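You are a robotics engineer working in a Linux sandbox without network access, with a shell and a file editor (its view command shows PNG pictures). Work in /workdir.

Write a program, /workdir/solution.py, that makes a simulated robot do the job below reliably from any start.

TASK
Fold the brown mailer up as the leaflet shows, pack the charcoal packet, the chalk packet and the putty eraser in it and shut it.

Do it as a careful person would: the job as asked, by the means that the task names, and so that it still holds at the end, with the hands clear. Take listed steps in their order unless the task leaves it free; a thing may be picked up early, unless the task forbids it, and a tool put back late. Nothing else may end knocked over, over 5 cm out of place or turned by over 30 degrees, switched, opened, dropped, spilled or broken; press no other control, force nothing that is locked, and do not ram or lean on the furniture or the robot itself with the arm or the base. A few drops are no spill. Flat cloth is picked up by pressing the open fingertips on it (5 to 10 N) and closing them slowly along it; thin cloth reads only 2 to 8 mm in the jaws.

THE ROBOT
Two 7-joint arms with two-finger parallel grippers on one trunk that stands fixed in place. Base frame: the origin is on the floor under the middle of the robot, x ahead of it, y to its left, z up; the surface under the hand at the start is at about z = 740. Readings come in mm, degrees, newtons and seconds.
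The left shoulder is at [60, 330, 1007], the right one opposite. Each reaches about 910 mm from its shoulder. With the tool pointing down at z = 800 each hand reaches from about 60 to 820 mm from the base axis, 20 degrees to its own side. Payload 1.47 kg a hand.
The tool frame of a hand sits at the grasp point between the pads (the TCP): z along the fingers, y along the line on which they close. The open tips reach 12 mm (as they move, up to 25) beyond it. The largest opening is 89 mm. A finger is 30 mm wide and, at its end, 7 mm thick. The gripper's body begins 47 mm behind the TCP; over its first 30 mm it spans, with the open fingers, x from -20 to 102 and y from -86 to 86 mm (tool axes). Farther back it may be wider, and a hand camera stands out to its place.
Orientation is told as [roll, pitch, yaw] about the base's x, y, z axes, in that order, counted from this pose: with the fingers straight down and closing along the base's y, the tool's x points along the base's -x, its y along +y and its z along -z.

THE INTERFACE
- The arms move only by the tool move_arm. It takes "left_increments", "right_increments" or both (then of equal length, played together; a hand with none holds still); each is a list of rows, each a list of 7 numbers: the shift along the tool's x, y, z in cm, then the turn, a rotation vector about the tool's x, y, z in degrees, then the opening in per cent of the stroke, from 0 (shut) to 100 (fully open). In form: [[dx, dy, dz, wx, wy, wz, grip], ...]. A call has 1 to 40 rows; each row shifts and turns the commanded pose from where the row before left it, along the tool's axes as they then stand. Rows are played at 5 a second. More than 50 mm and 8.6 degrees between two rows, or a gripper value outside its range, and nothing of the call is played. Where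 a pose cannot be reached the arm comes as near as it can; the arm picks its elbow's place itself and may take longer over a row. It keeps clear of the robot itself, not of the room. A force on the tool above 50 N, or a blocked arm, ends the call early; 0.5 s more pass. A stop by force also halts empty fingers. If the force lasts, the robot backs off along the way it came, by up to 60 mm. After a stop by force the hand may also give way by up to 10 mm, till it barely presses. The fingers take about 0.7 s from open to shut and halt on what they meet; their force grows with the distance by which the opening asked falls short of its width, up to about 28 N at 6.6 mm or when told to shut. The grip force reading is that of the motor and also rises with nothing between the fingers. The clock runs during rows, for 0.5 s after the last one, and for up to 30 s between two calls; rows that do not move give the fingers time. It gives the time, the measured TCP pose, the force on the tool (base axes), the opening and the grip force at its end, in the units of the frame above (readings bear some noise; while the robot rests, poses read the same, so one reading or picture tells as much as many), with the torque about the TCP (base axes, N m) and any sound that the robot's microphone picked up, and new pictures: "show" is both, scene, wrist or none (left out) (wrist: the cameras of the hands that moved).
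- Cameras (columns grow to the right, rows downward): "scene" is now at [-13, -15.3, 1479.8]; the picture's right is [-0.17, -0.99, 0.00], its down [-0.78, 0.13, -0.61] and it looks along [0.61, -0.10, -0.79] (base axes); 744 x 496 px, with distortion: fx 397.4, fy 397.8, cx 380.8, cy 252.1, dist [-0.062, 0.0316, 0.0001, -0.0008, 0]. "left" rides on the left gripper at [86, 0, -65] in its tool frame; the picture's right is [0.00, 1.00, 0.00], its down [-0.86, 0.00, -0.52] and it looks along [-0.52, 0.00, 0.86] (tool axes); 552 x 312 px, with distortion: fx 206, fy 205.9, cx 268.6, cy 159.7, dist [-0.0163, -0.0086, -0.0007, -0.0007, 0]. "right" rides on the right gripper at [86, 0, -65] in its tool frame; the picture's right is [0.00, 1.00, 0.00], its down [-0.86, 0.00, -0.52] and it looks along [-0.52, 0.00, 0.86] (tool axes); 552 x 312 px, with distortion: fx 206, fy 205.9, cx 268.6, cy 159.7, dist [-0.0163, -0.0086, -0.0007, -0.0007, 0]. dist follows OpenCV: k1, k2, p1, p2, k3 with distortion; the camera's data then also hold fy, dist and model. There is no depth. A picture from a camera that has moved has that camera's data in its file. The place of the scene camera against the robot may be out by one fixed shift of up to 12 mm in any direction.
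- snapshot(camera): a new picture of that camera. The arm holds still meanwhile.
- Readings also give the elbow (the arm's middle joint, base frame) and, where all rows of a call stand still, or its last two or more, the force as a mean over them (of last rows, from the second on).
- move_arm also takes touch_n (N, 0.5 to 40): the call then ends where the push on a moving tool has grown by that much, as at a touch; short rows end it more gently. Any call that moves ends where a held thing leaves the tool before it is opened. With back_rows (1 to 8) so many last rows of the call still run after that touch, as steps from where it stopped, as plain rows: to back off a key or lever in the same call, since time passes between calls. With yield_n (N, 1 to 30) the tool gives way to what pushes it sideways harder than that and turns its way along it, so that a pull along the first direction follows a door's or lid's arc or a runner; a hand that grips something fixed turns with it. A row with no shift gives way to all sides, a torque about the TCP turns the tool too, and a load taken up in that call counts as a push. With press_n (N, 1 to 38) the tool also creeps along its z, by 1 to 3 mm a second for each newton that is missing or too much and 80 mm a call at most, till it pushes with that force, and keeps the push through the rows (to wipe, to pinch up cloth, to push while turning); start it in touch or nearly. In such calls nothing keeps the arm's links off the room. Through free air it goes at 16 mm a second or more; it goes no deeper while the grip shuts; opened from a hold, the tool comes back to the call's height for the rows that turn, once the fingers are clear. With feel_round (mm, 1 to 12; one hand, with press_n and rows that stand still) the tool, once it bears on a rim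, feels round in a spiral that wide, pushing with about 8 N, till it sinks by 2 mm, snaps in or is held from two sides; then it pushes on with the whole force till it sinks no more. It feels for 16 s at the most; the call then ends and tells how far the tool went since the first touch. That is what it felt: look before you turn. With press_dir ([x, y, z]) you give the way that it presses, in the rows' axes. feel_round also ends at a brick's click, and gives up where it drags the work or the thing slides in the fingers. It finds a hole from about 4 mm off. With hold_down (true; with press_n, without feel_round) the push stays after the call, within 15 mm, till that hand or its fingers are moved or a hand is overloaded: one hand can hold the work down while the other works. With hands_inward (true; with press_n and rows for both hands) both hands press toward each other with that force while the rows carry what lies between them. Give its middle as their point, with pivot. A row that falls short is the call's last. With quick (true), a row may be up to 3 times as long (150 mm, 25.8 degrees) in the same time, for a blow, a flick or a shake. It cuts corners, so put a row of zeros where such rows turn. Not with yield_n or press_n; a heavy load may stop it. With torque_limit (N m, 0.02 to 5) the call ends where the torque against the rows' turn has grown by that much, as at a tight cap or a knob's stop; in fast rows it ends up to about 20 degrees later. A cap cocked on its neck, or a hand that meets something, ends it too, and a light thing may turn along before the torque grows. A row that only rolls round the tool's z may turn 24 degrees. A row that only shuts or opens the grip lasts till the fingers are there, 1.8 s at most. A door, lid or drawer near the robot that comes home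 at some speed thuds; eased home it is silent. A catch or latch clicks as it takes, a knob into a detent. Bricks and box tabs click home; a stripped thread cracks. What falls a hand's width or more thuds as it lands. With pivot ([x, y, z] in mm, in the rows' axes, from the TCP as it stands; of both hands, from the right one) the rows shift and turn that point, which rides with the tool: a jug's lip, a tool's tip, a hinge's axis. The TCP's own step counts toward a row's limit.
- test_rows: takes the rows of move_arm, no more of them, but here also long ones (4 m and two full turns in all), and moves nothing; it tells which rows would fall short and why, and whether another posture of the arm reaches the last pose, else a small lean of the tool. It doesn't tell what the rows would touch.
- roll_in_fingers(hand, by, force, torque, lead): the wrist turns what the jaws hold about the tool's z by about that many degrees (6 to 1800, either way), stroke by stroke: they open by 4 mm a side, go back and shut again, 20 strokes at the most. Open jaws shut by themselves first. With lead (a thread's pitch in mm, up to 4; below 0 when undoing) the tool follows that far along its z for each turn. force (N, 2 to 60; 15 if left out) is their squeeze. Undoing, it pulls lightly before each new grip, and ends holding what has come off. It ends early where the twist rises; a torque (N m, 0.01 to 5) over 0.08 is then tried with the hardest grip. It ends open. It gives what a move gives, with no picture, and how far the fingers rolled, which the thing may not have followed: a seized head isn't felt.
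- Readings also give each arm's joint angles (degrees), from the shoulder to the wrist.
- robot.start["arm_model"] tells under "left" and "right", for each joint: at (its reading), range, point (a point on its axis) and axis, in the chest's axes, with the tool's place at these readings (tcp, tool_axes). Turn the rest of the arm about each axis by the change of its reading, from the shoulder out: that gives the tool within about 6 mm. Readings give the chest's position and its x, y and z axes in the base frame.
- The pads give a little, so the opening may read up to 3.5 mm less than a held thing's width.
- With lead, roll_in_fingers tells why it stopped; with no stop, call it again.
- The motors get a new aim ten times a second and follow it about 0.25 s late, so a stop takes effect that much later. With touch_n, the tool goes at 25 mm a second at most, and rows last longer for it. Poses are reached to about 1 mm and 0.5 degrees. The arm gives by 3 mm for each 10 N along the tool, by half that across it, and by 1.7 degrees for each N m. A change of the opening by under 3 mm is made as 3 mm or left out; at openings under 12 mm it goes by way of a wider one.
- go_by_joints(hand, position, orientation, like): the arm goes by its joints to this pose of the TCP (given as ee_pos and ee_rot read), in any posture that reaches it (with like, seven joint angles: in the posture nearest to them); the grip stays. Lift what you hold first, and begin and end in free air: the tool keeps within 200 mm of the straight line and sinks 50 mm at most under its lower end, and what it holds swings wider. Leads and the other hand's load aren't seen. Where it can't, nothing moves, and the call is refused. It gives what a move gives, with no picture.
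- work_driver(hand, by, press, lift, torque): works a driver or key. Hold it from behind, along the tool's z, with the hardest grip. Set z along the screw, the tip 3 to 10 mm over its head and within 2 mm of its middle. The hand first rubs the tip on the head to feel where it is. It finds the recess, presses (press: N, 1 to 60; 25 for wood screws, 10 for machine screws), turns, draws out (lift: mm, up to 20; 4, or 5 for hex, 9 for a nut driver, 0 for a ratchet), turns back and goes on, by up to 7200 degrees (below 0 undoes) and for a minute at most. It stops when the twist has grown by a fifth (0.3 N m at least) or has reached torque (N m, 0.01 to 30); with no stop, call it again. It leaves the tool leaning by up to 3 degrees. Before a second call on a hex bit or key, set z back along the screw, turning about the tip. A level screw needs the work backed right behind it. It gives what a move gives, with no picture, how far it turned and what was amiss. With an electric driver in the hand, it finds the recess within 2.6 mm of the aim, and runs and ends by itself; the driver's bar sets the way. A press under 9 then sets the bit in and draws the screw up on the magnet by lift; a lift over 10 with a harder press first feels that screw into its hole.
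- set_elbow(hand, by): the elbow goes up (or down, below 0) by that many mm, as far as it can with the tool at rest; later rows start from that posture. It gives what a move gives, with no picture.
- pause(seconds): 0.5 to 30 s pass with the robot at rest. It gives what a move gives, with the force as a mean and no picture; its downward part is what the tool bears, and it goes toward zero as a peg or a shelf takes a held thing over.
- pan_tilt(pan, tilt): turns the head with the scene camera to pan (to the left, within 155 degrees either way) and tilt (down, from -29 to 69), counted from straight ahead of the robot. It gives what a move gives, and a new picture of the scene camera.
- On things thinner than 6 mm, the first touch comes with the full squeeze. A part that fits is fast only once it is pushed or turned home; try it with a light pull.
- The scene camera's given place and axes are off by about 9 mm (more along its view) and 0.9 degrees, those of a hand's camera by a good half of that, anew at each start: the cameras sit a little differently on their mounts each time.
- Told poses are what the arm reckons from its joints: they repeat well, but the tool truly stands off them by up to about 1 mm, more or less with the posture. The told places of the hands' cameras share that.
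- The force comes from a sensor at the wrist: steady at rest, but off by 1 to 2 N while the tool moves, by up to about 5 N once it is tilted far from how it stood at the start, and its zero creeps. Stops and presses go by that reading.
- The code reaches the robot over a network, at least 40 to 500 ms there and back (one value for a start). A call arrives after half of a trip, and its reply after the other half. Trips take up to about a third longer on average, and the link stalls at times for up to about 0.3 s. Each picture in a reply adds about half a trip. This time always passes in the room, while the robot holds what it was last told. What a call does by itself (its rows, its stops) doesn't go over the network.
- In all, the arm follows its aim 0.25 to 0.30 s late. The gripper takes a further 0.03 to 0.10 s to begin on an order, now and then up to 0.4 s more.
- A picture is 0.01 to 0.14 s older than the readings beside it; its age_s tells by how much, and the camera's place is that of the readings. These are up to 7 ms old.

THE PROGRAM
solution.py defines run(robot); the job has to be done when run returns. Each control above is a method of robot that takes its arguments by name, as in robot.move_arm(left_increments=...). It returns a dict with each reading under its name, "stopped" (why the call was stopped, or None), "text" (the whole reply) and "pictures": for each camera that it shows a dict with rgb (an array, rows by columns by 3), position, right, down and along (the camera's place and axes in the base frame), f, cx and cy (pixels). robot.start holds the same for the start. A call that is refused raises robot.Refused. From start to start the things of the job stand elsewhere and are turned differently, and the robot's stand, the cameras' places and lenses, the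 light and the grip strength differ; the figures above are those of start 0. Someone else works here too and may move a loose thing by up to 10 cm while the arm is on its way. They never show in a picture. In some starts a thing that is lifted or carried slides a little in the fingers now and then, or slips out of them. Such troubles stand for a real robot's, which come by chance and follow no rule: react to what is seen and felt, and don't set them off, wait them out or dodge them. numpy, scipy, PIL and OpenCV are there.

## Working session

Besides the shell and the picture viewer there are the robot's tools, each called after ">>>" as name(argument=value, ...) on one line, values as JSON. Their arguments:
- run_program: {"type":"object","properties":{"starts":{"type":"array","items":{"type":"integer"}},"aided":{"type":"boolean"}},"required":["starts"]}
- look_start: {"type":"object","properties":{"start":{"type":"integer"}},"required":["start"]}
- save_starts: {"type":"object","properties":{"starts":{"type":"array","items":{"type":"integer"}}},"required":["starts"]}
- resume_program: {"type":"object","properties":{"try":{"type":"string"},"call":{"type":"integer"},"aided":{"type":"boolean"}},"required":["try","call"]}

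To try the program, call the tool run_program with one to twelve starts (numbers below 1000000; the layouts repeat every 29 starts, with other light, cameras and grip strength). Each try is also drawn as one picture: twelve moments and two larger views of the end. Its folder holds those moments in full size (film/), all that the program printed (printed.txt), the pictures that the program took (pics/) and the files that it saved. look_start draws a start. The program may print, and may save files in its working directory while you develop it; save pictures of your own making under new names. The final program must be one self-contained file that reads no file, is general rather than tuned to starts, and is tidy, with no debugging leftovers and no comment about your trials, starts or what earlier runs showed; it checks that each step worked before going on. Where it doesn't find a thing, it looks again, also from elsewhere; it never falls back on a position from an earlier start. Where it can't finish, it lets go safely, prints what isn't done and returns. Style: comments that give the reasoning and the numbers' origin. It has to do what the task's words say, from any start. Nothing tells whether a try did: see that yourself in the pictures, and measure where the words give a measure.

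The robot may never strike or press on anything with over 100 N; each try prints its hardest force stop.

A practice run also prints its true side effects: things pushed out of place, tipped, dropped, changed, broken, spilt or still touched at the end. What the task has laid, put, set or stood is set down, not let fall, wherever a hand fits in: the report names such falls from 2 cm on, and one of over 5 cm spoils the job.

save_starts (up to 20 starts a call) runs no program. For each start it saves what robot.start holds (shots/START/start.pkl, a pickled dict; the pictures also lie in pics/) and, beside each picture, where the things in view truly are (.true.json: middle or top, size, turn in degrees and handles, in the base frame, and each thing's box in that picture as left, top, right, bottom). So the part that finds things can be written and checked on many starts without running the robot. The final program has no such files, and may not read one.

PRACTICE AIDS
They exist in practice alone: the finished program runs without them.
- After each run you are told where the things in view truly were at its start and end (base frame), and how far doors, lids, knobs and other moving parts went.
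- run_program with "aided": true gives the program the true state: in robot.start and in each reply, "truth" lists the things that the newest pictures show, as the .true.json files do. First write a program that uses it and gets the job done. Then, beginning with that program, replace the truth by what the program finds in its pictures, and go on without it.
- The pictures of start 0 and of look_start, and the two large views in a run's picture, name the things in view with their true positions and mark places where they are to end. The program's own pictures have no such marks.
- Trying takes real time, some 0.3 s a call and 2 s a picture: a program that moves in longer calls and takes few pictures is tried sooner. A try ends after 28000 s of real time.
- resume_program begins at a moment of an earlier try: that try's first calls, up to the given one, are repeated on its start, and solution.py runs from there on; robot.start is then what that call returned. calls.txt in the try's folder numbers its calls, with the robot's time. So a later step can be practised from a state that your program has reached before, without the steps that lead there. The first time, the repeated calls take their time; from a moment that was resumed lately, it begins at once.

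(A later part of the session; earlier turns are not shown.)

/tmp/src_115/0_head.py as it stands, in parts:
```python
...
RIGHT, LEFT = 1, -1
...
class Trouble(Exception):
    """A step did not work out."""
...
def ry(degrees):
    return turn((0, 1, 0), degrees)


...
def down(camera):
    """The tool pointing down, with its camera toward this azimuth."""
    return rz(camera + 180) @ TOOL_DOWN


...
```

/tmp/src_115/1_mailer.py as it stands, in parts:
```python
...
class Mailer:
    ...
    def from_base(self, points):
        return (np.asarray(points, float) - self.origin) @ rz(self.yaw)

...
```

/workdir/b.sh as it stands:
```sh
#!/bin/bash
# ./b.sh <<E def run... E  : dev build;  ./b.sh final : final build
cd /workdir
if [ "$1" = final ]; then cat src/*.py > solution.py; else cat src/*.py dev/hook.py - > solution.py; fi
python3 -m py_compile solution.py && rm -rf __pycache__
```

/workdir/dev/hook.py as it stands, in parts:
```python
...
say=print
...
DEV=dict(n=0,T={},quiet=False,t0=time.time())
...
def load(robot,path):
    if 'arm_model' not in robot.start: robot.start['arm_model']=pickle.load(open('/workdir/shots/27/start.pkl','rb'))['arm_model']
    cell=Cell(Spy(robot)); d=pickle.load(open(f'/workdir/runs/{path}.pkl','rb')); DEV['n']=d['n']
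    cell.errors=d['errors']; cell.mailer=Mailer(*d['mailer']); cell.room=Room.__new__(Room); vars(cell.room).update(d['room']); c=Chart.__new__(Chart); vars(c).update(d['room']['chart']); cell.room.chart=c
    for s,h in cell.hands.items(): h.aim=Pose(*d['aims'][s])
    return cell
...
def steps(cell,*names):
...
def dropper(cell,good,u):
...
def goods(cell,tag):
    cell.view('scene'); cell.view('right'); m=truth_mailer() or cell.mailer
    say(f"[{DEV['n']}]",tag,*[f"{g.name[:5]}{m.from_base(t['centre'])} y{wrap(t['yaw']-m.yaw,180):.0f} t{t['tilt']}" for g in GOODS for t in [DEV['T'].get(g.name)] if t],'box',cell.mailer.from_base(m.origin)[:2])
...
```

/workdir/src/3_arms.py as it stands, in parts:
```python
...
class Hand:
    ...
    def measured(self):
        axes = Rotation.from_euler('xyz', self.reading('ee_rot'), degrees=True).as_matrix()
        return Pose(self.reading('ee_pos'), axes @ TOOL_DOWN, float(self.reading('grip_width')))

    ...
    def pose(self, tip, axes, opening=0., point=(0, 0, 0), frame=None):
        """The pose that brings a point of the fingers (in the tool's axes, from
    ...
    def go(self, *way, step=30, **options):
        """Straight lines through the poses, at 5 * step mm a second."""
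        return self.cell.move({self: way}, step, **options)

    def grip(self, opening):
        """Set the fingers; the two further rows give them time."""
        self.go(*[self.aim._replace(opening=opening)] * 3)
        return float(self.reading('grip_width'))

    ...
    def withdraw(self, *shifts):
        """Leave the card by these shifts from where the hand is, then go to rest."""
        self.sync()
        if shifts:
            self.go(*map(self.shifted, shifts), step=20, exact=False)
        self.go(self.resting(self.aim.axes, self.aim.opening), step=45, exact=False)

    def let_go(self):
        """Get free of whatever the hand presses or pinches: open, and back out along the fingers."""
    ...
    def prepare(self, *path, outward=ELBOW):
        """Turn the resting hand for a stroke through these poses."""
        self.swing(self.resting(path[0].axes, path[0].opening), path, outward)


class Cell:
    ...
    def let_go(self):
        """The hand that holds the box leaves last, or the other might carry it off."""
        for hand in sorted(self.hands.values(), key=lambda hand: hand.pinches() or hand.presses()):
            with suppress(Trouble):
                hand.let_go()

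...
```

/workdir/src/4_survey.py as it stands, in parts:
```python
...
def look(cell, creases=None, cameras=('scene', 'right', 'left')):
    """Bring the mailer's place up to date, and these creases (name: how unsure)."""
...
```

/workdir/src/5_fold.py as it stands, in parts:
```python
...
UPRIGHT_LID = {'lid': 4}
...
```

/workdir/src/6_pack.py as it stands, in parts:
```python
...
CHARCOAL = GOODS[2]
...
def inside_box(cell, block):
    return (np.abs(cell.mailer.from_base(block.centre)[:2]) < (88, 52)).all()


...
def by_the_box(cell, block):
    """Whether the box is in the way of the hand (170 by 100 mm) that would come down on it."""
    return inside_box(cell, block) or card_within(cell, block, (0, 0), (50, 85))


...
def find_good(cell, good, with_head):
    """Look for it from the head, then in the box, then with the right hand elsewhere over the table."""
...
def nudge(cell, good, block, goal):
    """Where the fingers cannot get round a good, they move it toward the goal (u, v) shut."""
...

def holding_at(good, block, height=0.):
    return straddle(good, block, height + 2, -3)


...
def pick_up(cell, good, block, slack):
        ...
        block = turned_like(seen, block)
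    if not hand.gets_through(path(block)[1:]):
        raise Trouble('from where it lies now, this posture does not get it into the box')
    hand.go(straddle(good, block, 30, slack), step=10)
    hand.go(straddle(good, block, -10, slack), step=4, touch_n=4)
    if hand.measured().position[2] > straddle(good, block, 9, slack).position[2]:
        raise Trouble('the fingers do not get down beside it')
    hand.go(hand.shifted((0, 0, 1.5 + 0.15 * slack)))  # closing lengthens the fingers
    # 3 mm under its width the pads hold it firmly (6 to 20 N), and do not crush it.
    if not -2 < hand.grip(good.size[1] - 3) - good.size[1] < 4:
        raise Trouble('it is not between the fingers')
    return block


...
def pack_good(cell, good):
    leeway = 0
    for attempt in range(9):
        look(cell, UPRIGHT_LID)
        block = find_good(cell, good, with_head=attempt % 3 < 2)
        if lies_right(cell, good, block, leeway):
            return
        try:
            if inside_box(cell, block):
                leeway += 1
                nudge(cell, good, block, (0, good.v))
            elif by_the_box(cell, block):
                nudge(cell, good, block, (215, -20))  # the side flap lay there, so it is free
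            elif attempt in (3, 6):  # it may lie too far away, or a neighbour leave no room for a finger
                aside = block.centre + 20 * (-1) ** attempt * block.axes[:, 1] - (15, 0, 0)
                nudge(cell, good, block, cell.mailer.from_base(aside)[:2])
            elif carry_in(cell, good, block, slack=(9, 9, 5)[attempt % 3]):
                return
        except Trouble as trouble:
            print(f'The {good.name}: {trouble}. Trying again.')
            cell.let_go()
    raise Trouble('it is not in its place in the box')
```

View /workdir/runs/124_start4170/film.png

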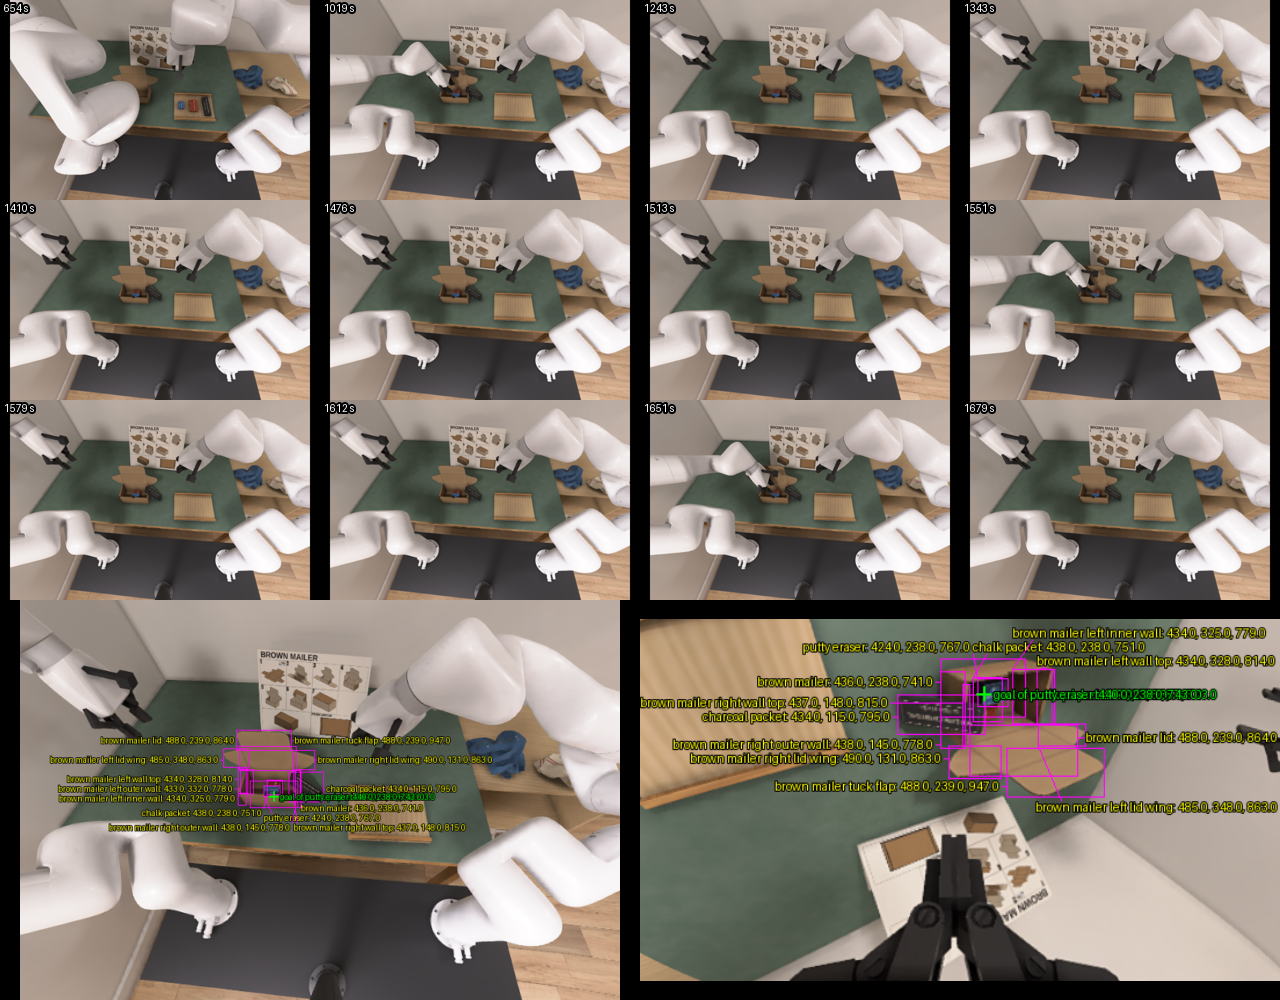

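```bash
cd /workdir && python3 - <<'E'
p='src/6_pack.py'; s=open(p).read()
s=s.replace('''def holding_at(good, block, height=0.):''','''def take(hand, good):
    """3 mm under its width the pads hold it firmly (6 to 20 N), and do not crush it."""
    if not -2 < hand.grip(good.size[1] - 3) - good.size[1] < 4:
        raise Trouble('it is not between the fingers')


def lay_flat(cell, good, v):
    """The long packet may fall so that it leans on the right wall's rim, with its foot on the table.
    At any slope it then crosses the line that rises at 45 degrees from u = 114, w = 32."""
    hand = cell.hands[RIGHT]

    def at(tip, tilt, slack):
        return hand.pose(tip, ry(tilt) @ down(180), good.size[1] + slack)

    way_in = [at((114 + back, v, 32 + back), 45, 24) for back in (110, 0)]
    way_out = [at((205, -20, 45), 45, -3), at((215, -20, 35), 0, -3)]
    hand.prepare(*way_in, *way_out)
    hand.go(way_in[0])
    hand.go(way_in[1], step=8, touch_n=6)
    take(hand, good)
    hand.go(*way_out, step=10, holding=True)
    hand.go(at((215, -20, 1), 0, -3), step=4, touch_n=8)  # it turns between the pads till it lies flat
    hand.grip(good.size[1] + 12)
    hand.withdraw((0, 0, 60), (60, 0, 150))


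def holding_at(good, block, height=0.):''')
s=s.replace('''    # 3 mm under its width the pads hold it firmly (6 to 20 N), and do not crush it.
    if not -2 < hand.grip(good.size[1] - 3) - good.size[1] < 4:
        raise Trouble('it is not between the fingers')
    return block
''','''    take(hand, good)
    return block
''')
s=s.replace('''        try:
            if inside_box(cell, block):
                leeway += 1
                nudge(cell, good, block, (0, good.v))
            elif by_the_box(cell, block):
''','''        _, v, w = cell.mailer.from_base(block.centre)
        try:
            if inside_box(cell, block):
                leeway += 1
                nudge(cell, good, block, (0, good.v))
            elif by_the_box(cell, block) and good is CHARCOAL and (w > 30 or attempt % 4 == 3):
                lay_flat(cell, good, v)  # now and then on suspicion: the head cannot tell a height
            elif by_the_box(cell, block):
''')
open(p,'w').write(s)
E
sed -n 404,416p runs/124_start4170/calls.txt; head -3 runs/124_start4170/calls.txt
./b.sh <<'E'
def run(robot):
    DEV['aided']=True; DEV['loud']=True
    cell=load(robot,'124_start4170/state_eraser'); DEV['n']=411
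    for h in cell.hands.values(): h.aim=h.measured()
    cell.let_go()
    goods(cell,'begin')
    _l=lay_flat
    def lf(cell,*a):
        _l(cell,*a); goods(cell,'laid flat')
    globals()['lay_flat']=lf
    steps(cell,'charcoal')
    goods(cell,'end')
E
```

```text
404 795.2 s move_arm
405 795.6 s snapshot
406 796.1 s snapshot
407 796.7 s snapshot
408 800.5 s move_arm
409 803.0 s move_arm
410 805.2 s move_arm
411 806.3 s move_arm
412 806.7 s snapshot
413 807.2 s snapshot
414 807.8 s snapshot
415 808.4 s snapshot
416 809.1 s snapshot
1 4.5 s go_by_joints
2 10.0 s go_by_joints
3 11.5 s pan_tilt
```

>>> resume_program(try="124_start4170", call=411, aided=true)

```text
start 4170: the program ran to its end; ended at 860 s after 44 calls; force stops 0; side effects: none; picture: runs/125_start4170/film.png
truly, at the start (base frame, mm): brown mailer middle [370.0, 294.0, 741.0], turned -114.0 degrees; charcoal packet middle [389.0, -241.0, 757.0], turned -175.0 degrees; brown mailer inside top [374.0, 292.0, 743.0], turned -114.0 degrees; chalk packet middle [386.0, -155.0, 757.0], turned -178.0 degrees; putty eraser middle [383.0, -73.0, 757.0], turned 179.0 degrees; goods board middle [386.0, -159.0, 750.0], turned -178.0 degrees; brown mailer left back ear middle [495.0, 361.0, 741.0], turned to 0.0 degrees (shut 90.0, open 0.0); brown mailer left outer wall middle [423.0, 413.0, 741.0], turned to -0.0 degrees (shut 90.0, open 0.0); brown mailer back wall middle [450.0, 258.0, 741.0], turned to -0.0 degrees (shut 90.0, open 0.0); brown mailer left wall top middle [440.0, 449.0, 741.0], turned to 0.0 degrees (shut 90.0, open 0.0); brown mailer left lid wing middle [573.0, 322.0, 741.0], turned to 0.0 degrees (shut 90.0, open 0.0); brown mailer left inner wall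 middle [456.0, 484.0, 741.0], turned to 0.0 degrees (shut 90.0, open 0.0); brown mailer lid middle [529.0, 223.0, 741.0], turned to -0.0 degrees (shut 90.0, open 0.0); brown mailer left front ear middle [337.0, 432.0, 741.0], turned to -0.0 degrees (shut 90.0, open 0.0); brown mailer front wall middle [290.0, 330.0, 741.0], turned to -0.0 degrees (shut 90.0, open 0.0); brown mailer right lid wing middle [484.0, 124.0, 741.0], turned to 0.0 degrees (shut 90.0, open 0.0)
truly, at the end (base frame, mm): brown mailer middle [437.0, 235.0, 741.0], turned -88.0 degrees; charcoal packet middle [427.0, 235.0, 783.0], turned -89.0 degrees; brown mailer inside top [441.0, 235.0, 743.0], turned -88.0 degrees; chalk packet middle [439.0, 234.0, 751.0], turned -178.0 degrees; putty eraser middle [425.0, 234.0, 767.0], turned -88.0 degrees; brown mailer left lid wing middle [488.0, 345.0, 863.0], turned to 0.5 degrees (shut 90.0, open 0.0); brown mailer right lid wing middle [495.0, 127.0, 863.0], turned to 0.1 degrees (shut 90.0, open 0.0); brown mailer tuck flap middle [496.0, 236.0, 947.0], turned to -0.0 degrees (shut 90.0, open 0.0); brown mailer left wall top middle [434.0, 325.0, 814.0], turned to 91.7 degrees (shut 90.0, open 0.0); brown mailer right wall top middle [439.0, 144.0, 815.0], turned to 90.0 degrees (shut 90.0, open 0.0); brown mailer left outer wall middle [434.0, 328.0, 778.0], turned to 89.6 degrees (shut 90.0, open 0.0); brown mailer left inner wall middle [434.0, 321.0, 779.0], turned to 87.7 degrees (shut 90.0, open 0.0); brown mailer lid middle [492.0, 236.0, 864.0], turned to -1.5 degrees (shut 90.0, open 0.0); brown mailer right outer wall middle [439.0, 141.0, 778.0], turned to 89.6 degrees (shut 90.0, open 0.0); brown mailer right inner wall middle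 [439.0, 148.0, 779.0], turned to 89.4 degrees (shut 90.0, open 0.0); goods board middle [386.0, -159.0, 750.0], turned -178.0 degrees
truly, parts that move: brown mailer left back ear turns from 90 (shut) to 0 (open) degrees: 0 at the start, 0 to 0 on the way, 0 at the end; brown mailer left outer wall turns from 90 (shut) to 0 (open) degrees: -0 at the start, -0 to 89.6 on the way, 89.6 at the end; brown mailer back wall turns from 90 (shut) to 0 (open) degrees: -0 at the start, -0 to 89.2 on the way, 88.9 at the end; brown mailer left wall top turns from 90 (shut) to 0 (open) degrees: 0 at the start, 0 to 91.7 on the way, 91.7 at the end; brown mailer left lid wing turns from 90 (shut) to 0 (open) degrees: 0 at the start, 0 to 0.5 on the way, 0.5 at the end; brown mailer left inner wall turns from 90 (shut) to 0 (open) degrees: 0 at the start, 0 to 87.7 on the way, 87.7 at the end; brown mailer lid turns from 90 (shut) to 0 (open) degrees: -0 at the start, -2.8 to 0.4 on the way, -1.5 at the end; brown mailer left front ear turns from 90 (shut) to 0 (open) degrees: -0 at the start, -0 to -0 on the way, -0 at the end
   >413 move heard: thud
[416] begin chalk[ 0.4  2.  11. ] y-90 t0 putty[ -0.1 -12.   27. ] y0 t0 charc[235.5 -59.6  15. ] y13 t5 box [-0.3  1.6]
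[419] look n386 s0.28  | Ro90 Rt90 Ri89 Lo90 Lt92 Li88 d[0.2 1.9] 0.1
[421] fit charc (0, 1, 5) err[-1.2  0.9  2. ] 3.6 pitch0.0/5 [234.9 -58.3  17. ]
[427] fit charc (0, 1, 2, 5) err[-0.4  0.6  4.8] 0.6 pitch0.0/5 [235.2 -57.5  19.8]
[430] fit charc (0, 1, 2, 5) err[-0.7  0.5  5.3] 0.3 pitch0.0/5 [235.3 -57.8  20.3]
[433] fit charc (0, 1, 2, 5) err[-0.2 -0.8  4. ] 0.2 pitch0.0/5 [236.6 -57.4  19. ]
[438] grip r 39 -> 41.6 8N
[442] look n381 s0.32  | B89 F89 Ro90 Rt90 Ri89 Lt92 d[-0.1  1.6] 0.1
[445] fit charc (0, 1, 2, 4) err[-0.4 -0.9  0.4] 0.2 pitch-4.6/8 [ -0.4 -16.5 110.4]
[451] fit charc (0, 1, 5) err[-0.8 -1.9  0. ] 0.3 pitch0.0/0 [ 0.8 -7.9 43. ]
== charcoal done at call 453 t=859s real=227s
ALL DONE
[455] end chalk[ 0.7  2.3 11. ] y-90 t0 putty[  0.4 -11.7  27. ] y0 t0 charc[-0.6 -9.7 43. ] y-1 t0 box [-0.4  2.6]
```

```bash
cd /workdir && ./b.sh <<'E'
def run(robot):
    DEV['aided']=True; DEV['quiet']=True
    cell=load(robot,'124_start4170/state_eraser')
    for h in cell.hands.values(): h.aim=h.measured()
    for u in (104,122,145):
        try:
            dropper(cell,CHARCOAL,u)
            for k in range(3):
                look(cell,UPRIGHT_LID)
                b=find_good(cell,CHARCOAL,True); c=cell.mailer.from_base(b.centre); say('  found',c,'inside',inside_box(cell,b),'by',by_the_box(cell,b))
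                if not by_the_box(cell,b): break
                if c[2]>30: lay_flat(cell,CHARCOAL,c[1]); goods(cell,'  laid flat')
                else: nudge(cell,CHARCOAL,b,(215,-20))
        except Trouble as e:
            say('  trouble',e); goods(cell,'  state'); cell.let_go()
E
```

```text
(no output)
```

>>> resume_program(try="124_start4170", call=381, aided=true)

```text
start 4170: the program ran to its end; ended at 960 s after 135 calls; force stops 0; side effects: charcoal packet was let fall 3 cm into its place; picture: runs/126_start4170/film.png
truly, at the start (base frame, mm): brown mailer middle [370.0, 294.0, 741.0], turned -114.0 degrees; charcoal packet middle [389.0, -241.0, 757.0], turned -175.0 degrees; brown mailer inside top [374.0, 292.0, 743.0], turned -114.0 degrees; chalk packet middle [386.0, -155.0, 757.0], turned -178.0 degrees; putty eraser middle [383.0, -73.0, 757.0], turned 179.0 degrees; goods board middle [386.0, -159.0, 750.0], turned -178.0 degrees; brown mailer left back ear middle [495.0, 361.0, 741.0], turned to 0.0 degrees (shut 90.0, open 0.0); brown mailer left outer wall middle [423.0, 413.0, 741.0], turned to -0.0 degrees (shut 90.0, open 0.0); brown mailer back wall middle [450.0, 258.0, 741.0], turned to -0.0 degrees (shut 90.0, open 0.0); brown mailer left wall top middle [440.0, 449.0, 741.0], turned to 0.0 degrees (shut 90.0, open 0.0); brown mailer left lid wing middle [573.0, 322.0, 741.0], turned to 0.0 degrees (shut 90.0, open 0.0); brown mailer left inner wall middle [456.0, 484.0, 741.0], turned to 0.0 degrees (shut 90.0, open 0.0); brown mailer lid middle [529.0, 223.0, 741.0], turned to -0.0 degrees (shut 90.0, open 0.0); brown mailer left front ear middle [337.0, 432.0, 741.0], turned to -0.0 degrees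 (shut 90.0, open 0.0); brown mailer front wall middle [290.0, 330.0, 741.0], turned to -0.0 degrees (shut 90.0, open 0.0); brown mailer right lid wing middle [484.0, 124.0, 741.0], turned to 0.0 degrees (shut 90.0, open 0.0)
truly, at the end (base frame, mm): brown mailer middle [436.0, 235.0, 741.0], turned -88.0 degrees; charcoal packet middle [420.0, 4.0, 754.0], turned -87.0 degrees; brown mailer inside top [440.0, 235.0, 743.0], turned -88.0 degrees; chalk packet middle [438.0, 235.0, 751.0], turned -178.0 degrees; putty eraser middle [424.0, 234.0, 767.0], turned -88.0 degrees; brown mailer right lid wing middle [492.0, 128.0, 863.0], turned to 0.1 degrees (shut 90.0, open 0.0); brown mailer left lid wing middle [486.0, 345.0, 863.0], turned to 0.5 degrees (shut 90.0, open 0.0); brown mailer tuck flap middle [489.0, 236.0, 947.0], turned to -0.0 degrees (shut 90.0, open 0.0); brown mailer right wall top middle [439.0, 145.0, 815.0], turned to 90.0 degrees (shut 90.0, open 0.0); brown mailer left wall top middle [434.0, 325.0, 814.0], turned to 91.7 degrees (shut 90.0, open 0.0); brown mailer right outer wall middle [439.0, 141.0, 778.0], turned to 89.6 degrees (shut 90.0, open 0.0); brown mailer right front ear middle [409.0, 144.0, 777.0], turned to 89.4 degrees (shut 90.0, open 0.0); brown mailer right inner wall middle [438.0, 149.0, 779.0], turned to 89.5 degrees (shut 90.0, open 0.0); brown mailer left outer wall middle [433.0, 328.0, 778.0], turned to 89.6 degrees (shut 90.0, open 0.0); brown mailer lid middle [489.0, 236.0, 864.0], turned to 0.4 degrees (shut 90.0, open 0.0); brown mailer left inner wall middle [434.0, 321.0, 779.0], turned to 87.7 degrees (shut 90.0, open 0.0)
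truly, parts that move: brown mailer left back ear turns from 90 (shut) to 0 (open) degrees: 0 at the start, 0 to 0 on the way, 0 at the end; brown mailer left outer wall turns from 90 (shut) to 0 (open) degrees: -0 at the start, -0 to 89.6 on the way, 89.6 at the end; brown mailer back wall turns from 90 (shut) to 0 (open) degrees: -0 at the start, -0 to 89.2 on the way, 89.2 at the end; brown mailer left wall top turns from 90 (shut) to 0 (open) degrees: 0 at the start, 0 to 91.7 on the way, 91.7 at the end; brown mailer left lid wing turns from 90 (shut) to 0 (open) degrees: 0 at the start, 0 to 0.5 on the way, 0.5 at the end; brown mailer left inner wall turns from 90 (shut) to 0 (open) degrees: 0 at the start, 0 to 87.7 on the way, 87.7 at the end; brown mailer lid turns from 90 (shut) to 0 (open) degrees: -0 at the start, -0 to 0.4 on the way, 0.4 at the end; brown mailer left front ear turns from 90 (shut) to 0 (open) degrees: -0 at the start, -0 to 89.5 on the way, 89.5 at the end
real slip it has slipped out of the fingers
[405] dropped charcoal packet at 104 chalk[ 0.1  2.  11. ] y-90 t0 putty[  1.6 -11.1  27. ] y0 t0 charc[237.7 -14.7  15. ] y-5 t6 box [-0.4  2. ]
  found [236.9 -12.8  17. ] inside False by False
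[435] dropped charcoal packet at 122 chalk[ 0.1  2.  11. ] y-90 t0 putty[  1.6 -11.1  27. ] y0 t0 charc[129.5 -18.2  53. ] y0 t44 box [-0.2  1.5]
  found [152.8 -18.2  48.2] inside False by True
[459]   laid flat chalk[ 0.1  2.  11. ] y-90 t0 putty[  0.6 -12.   27. ] y0 t0 charc[210.4 -22.8  13. ] y-1 t4 box [0.1 1.6]
  found [209.3 -22.1  17. ] inside False by False
[489] dropped charcoal packet at 145 chalk[ 0.1  2.  11. ] y-90 t0 putty[  0.6 -12.   27. ] y0 t0 charc[148.6 -15.8  46. ] y1 t36 box [-0.4  1.9]
  found [160.7 -15.1  48.4] inside False by True
[512]   laid flat chalk[ 0.1  2.  11. ] y-90 t0 putty[  0.6 -12.   27. ] y0 t0 charc[230.4 -23.4  14. ] y1 t5 box [-0.2  1.9]
  found [228.5 -21.6  17. ] inside False by False
```

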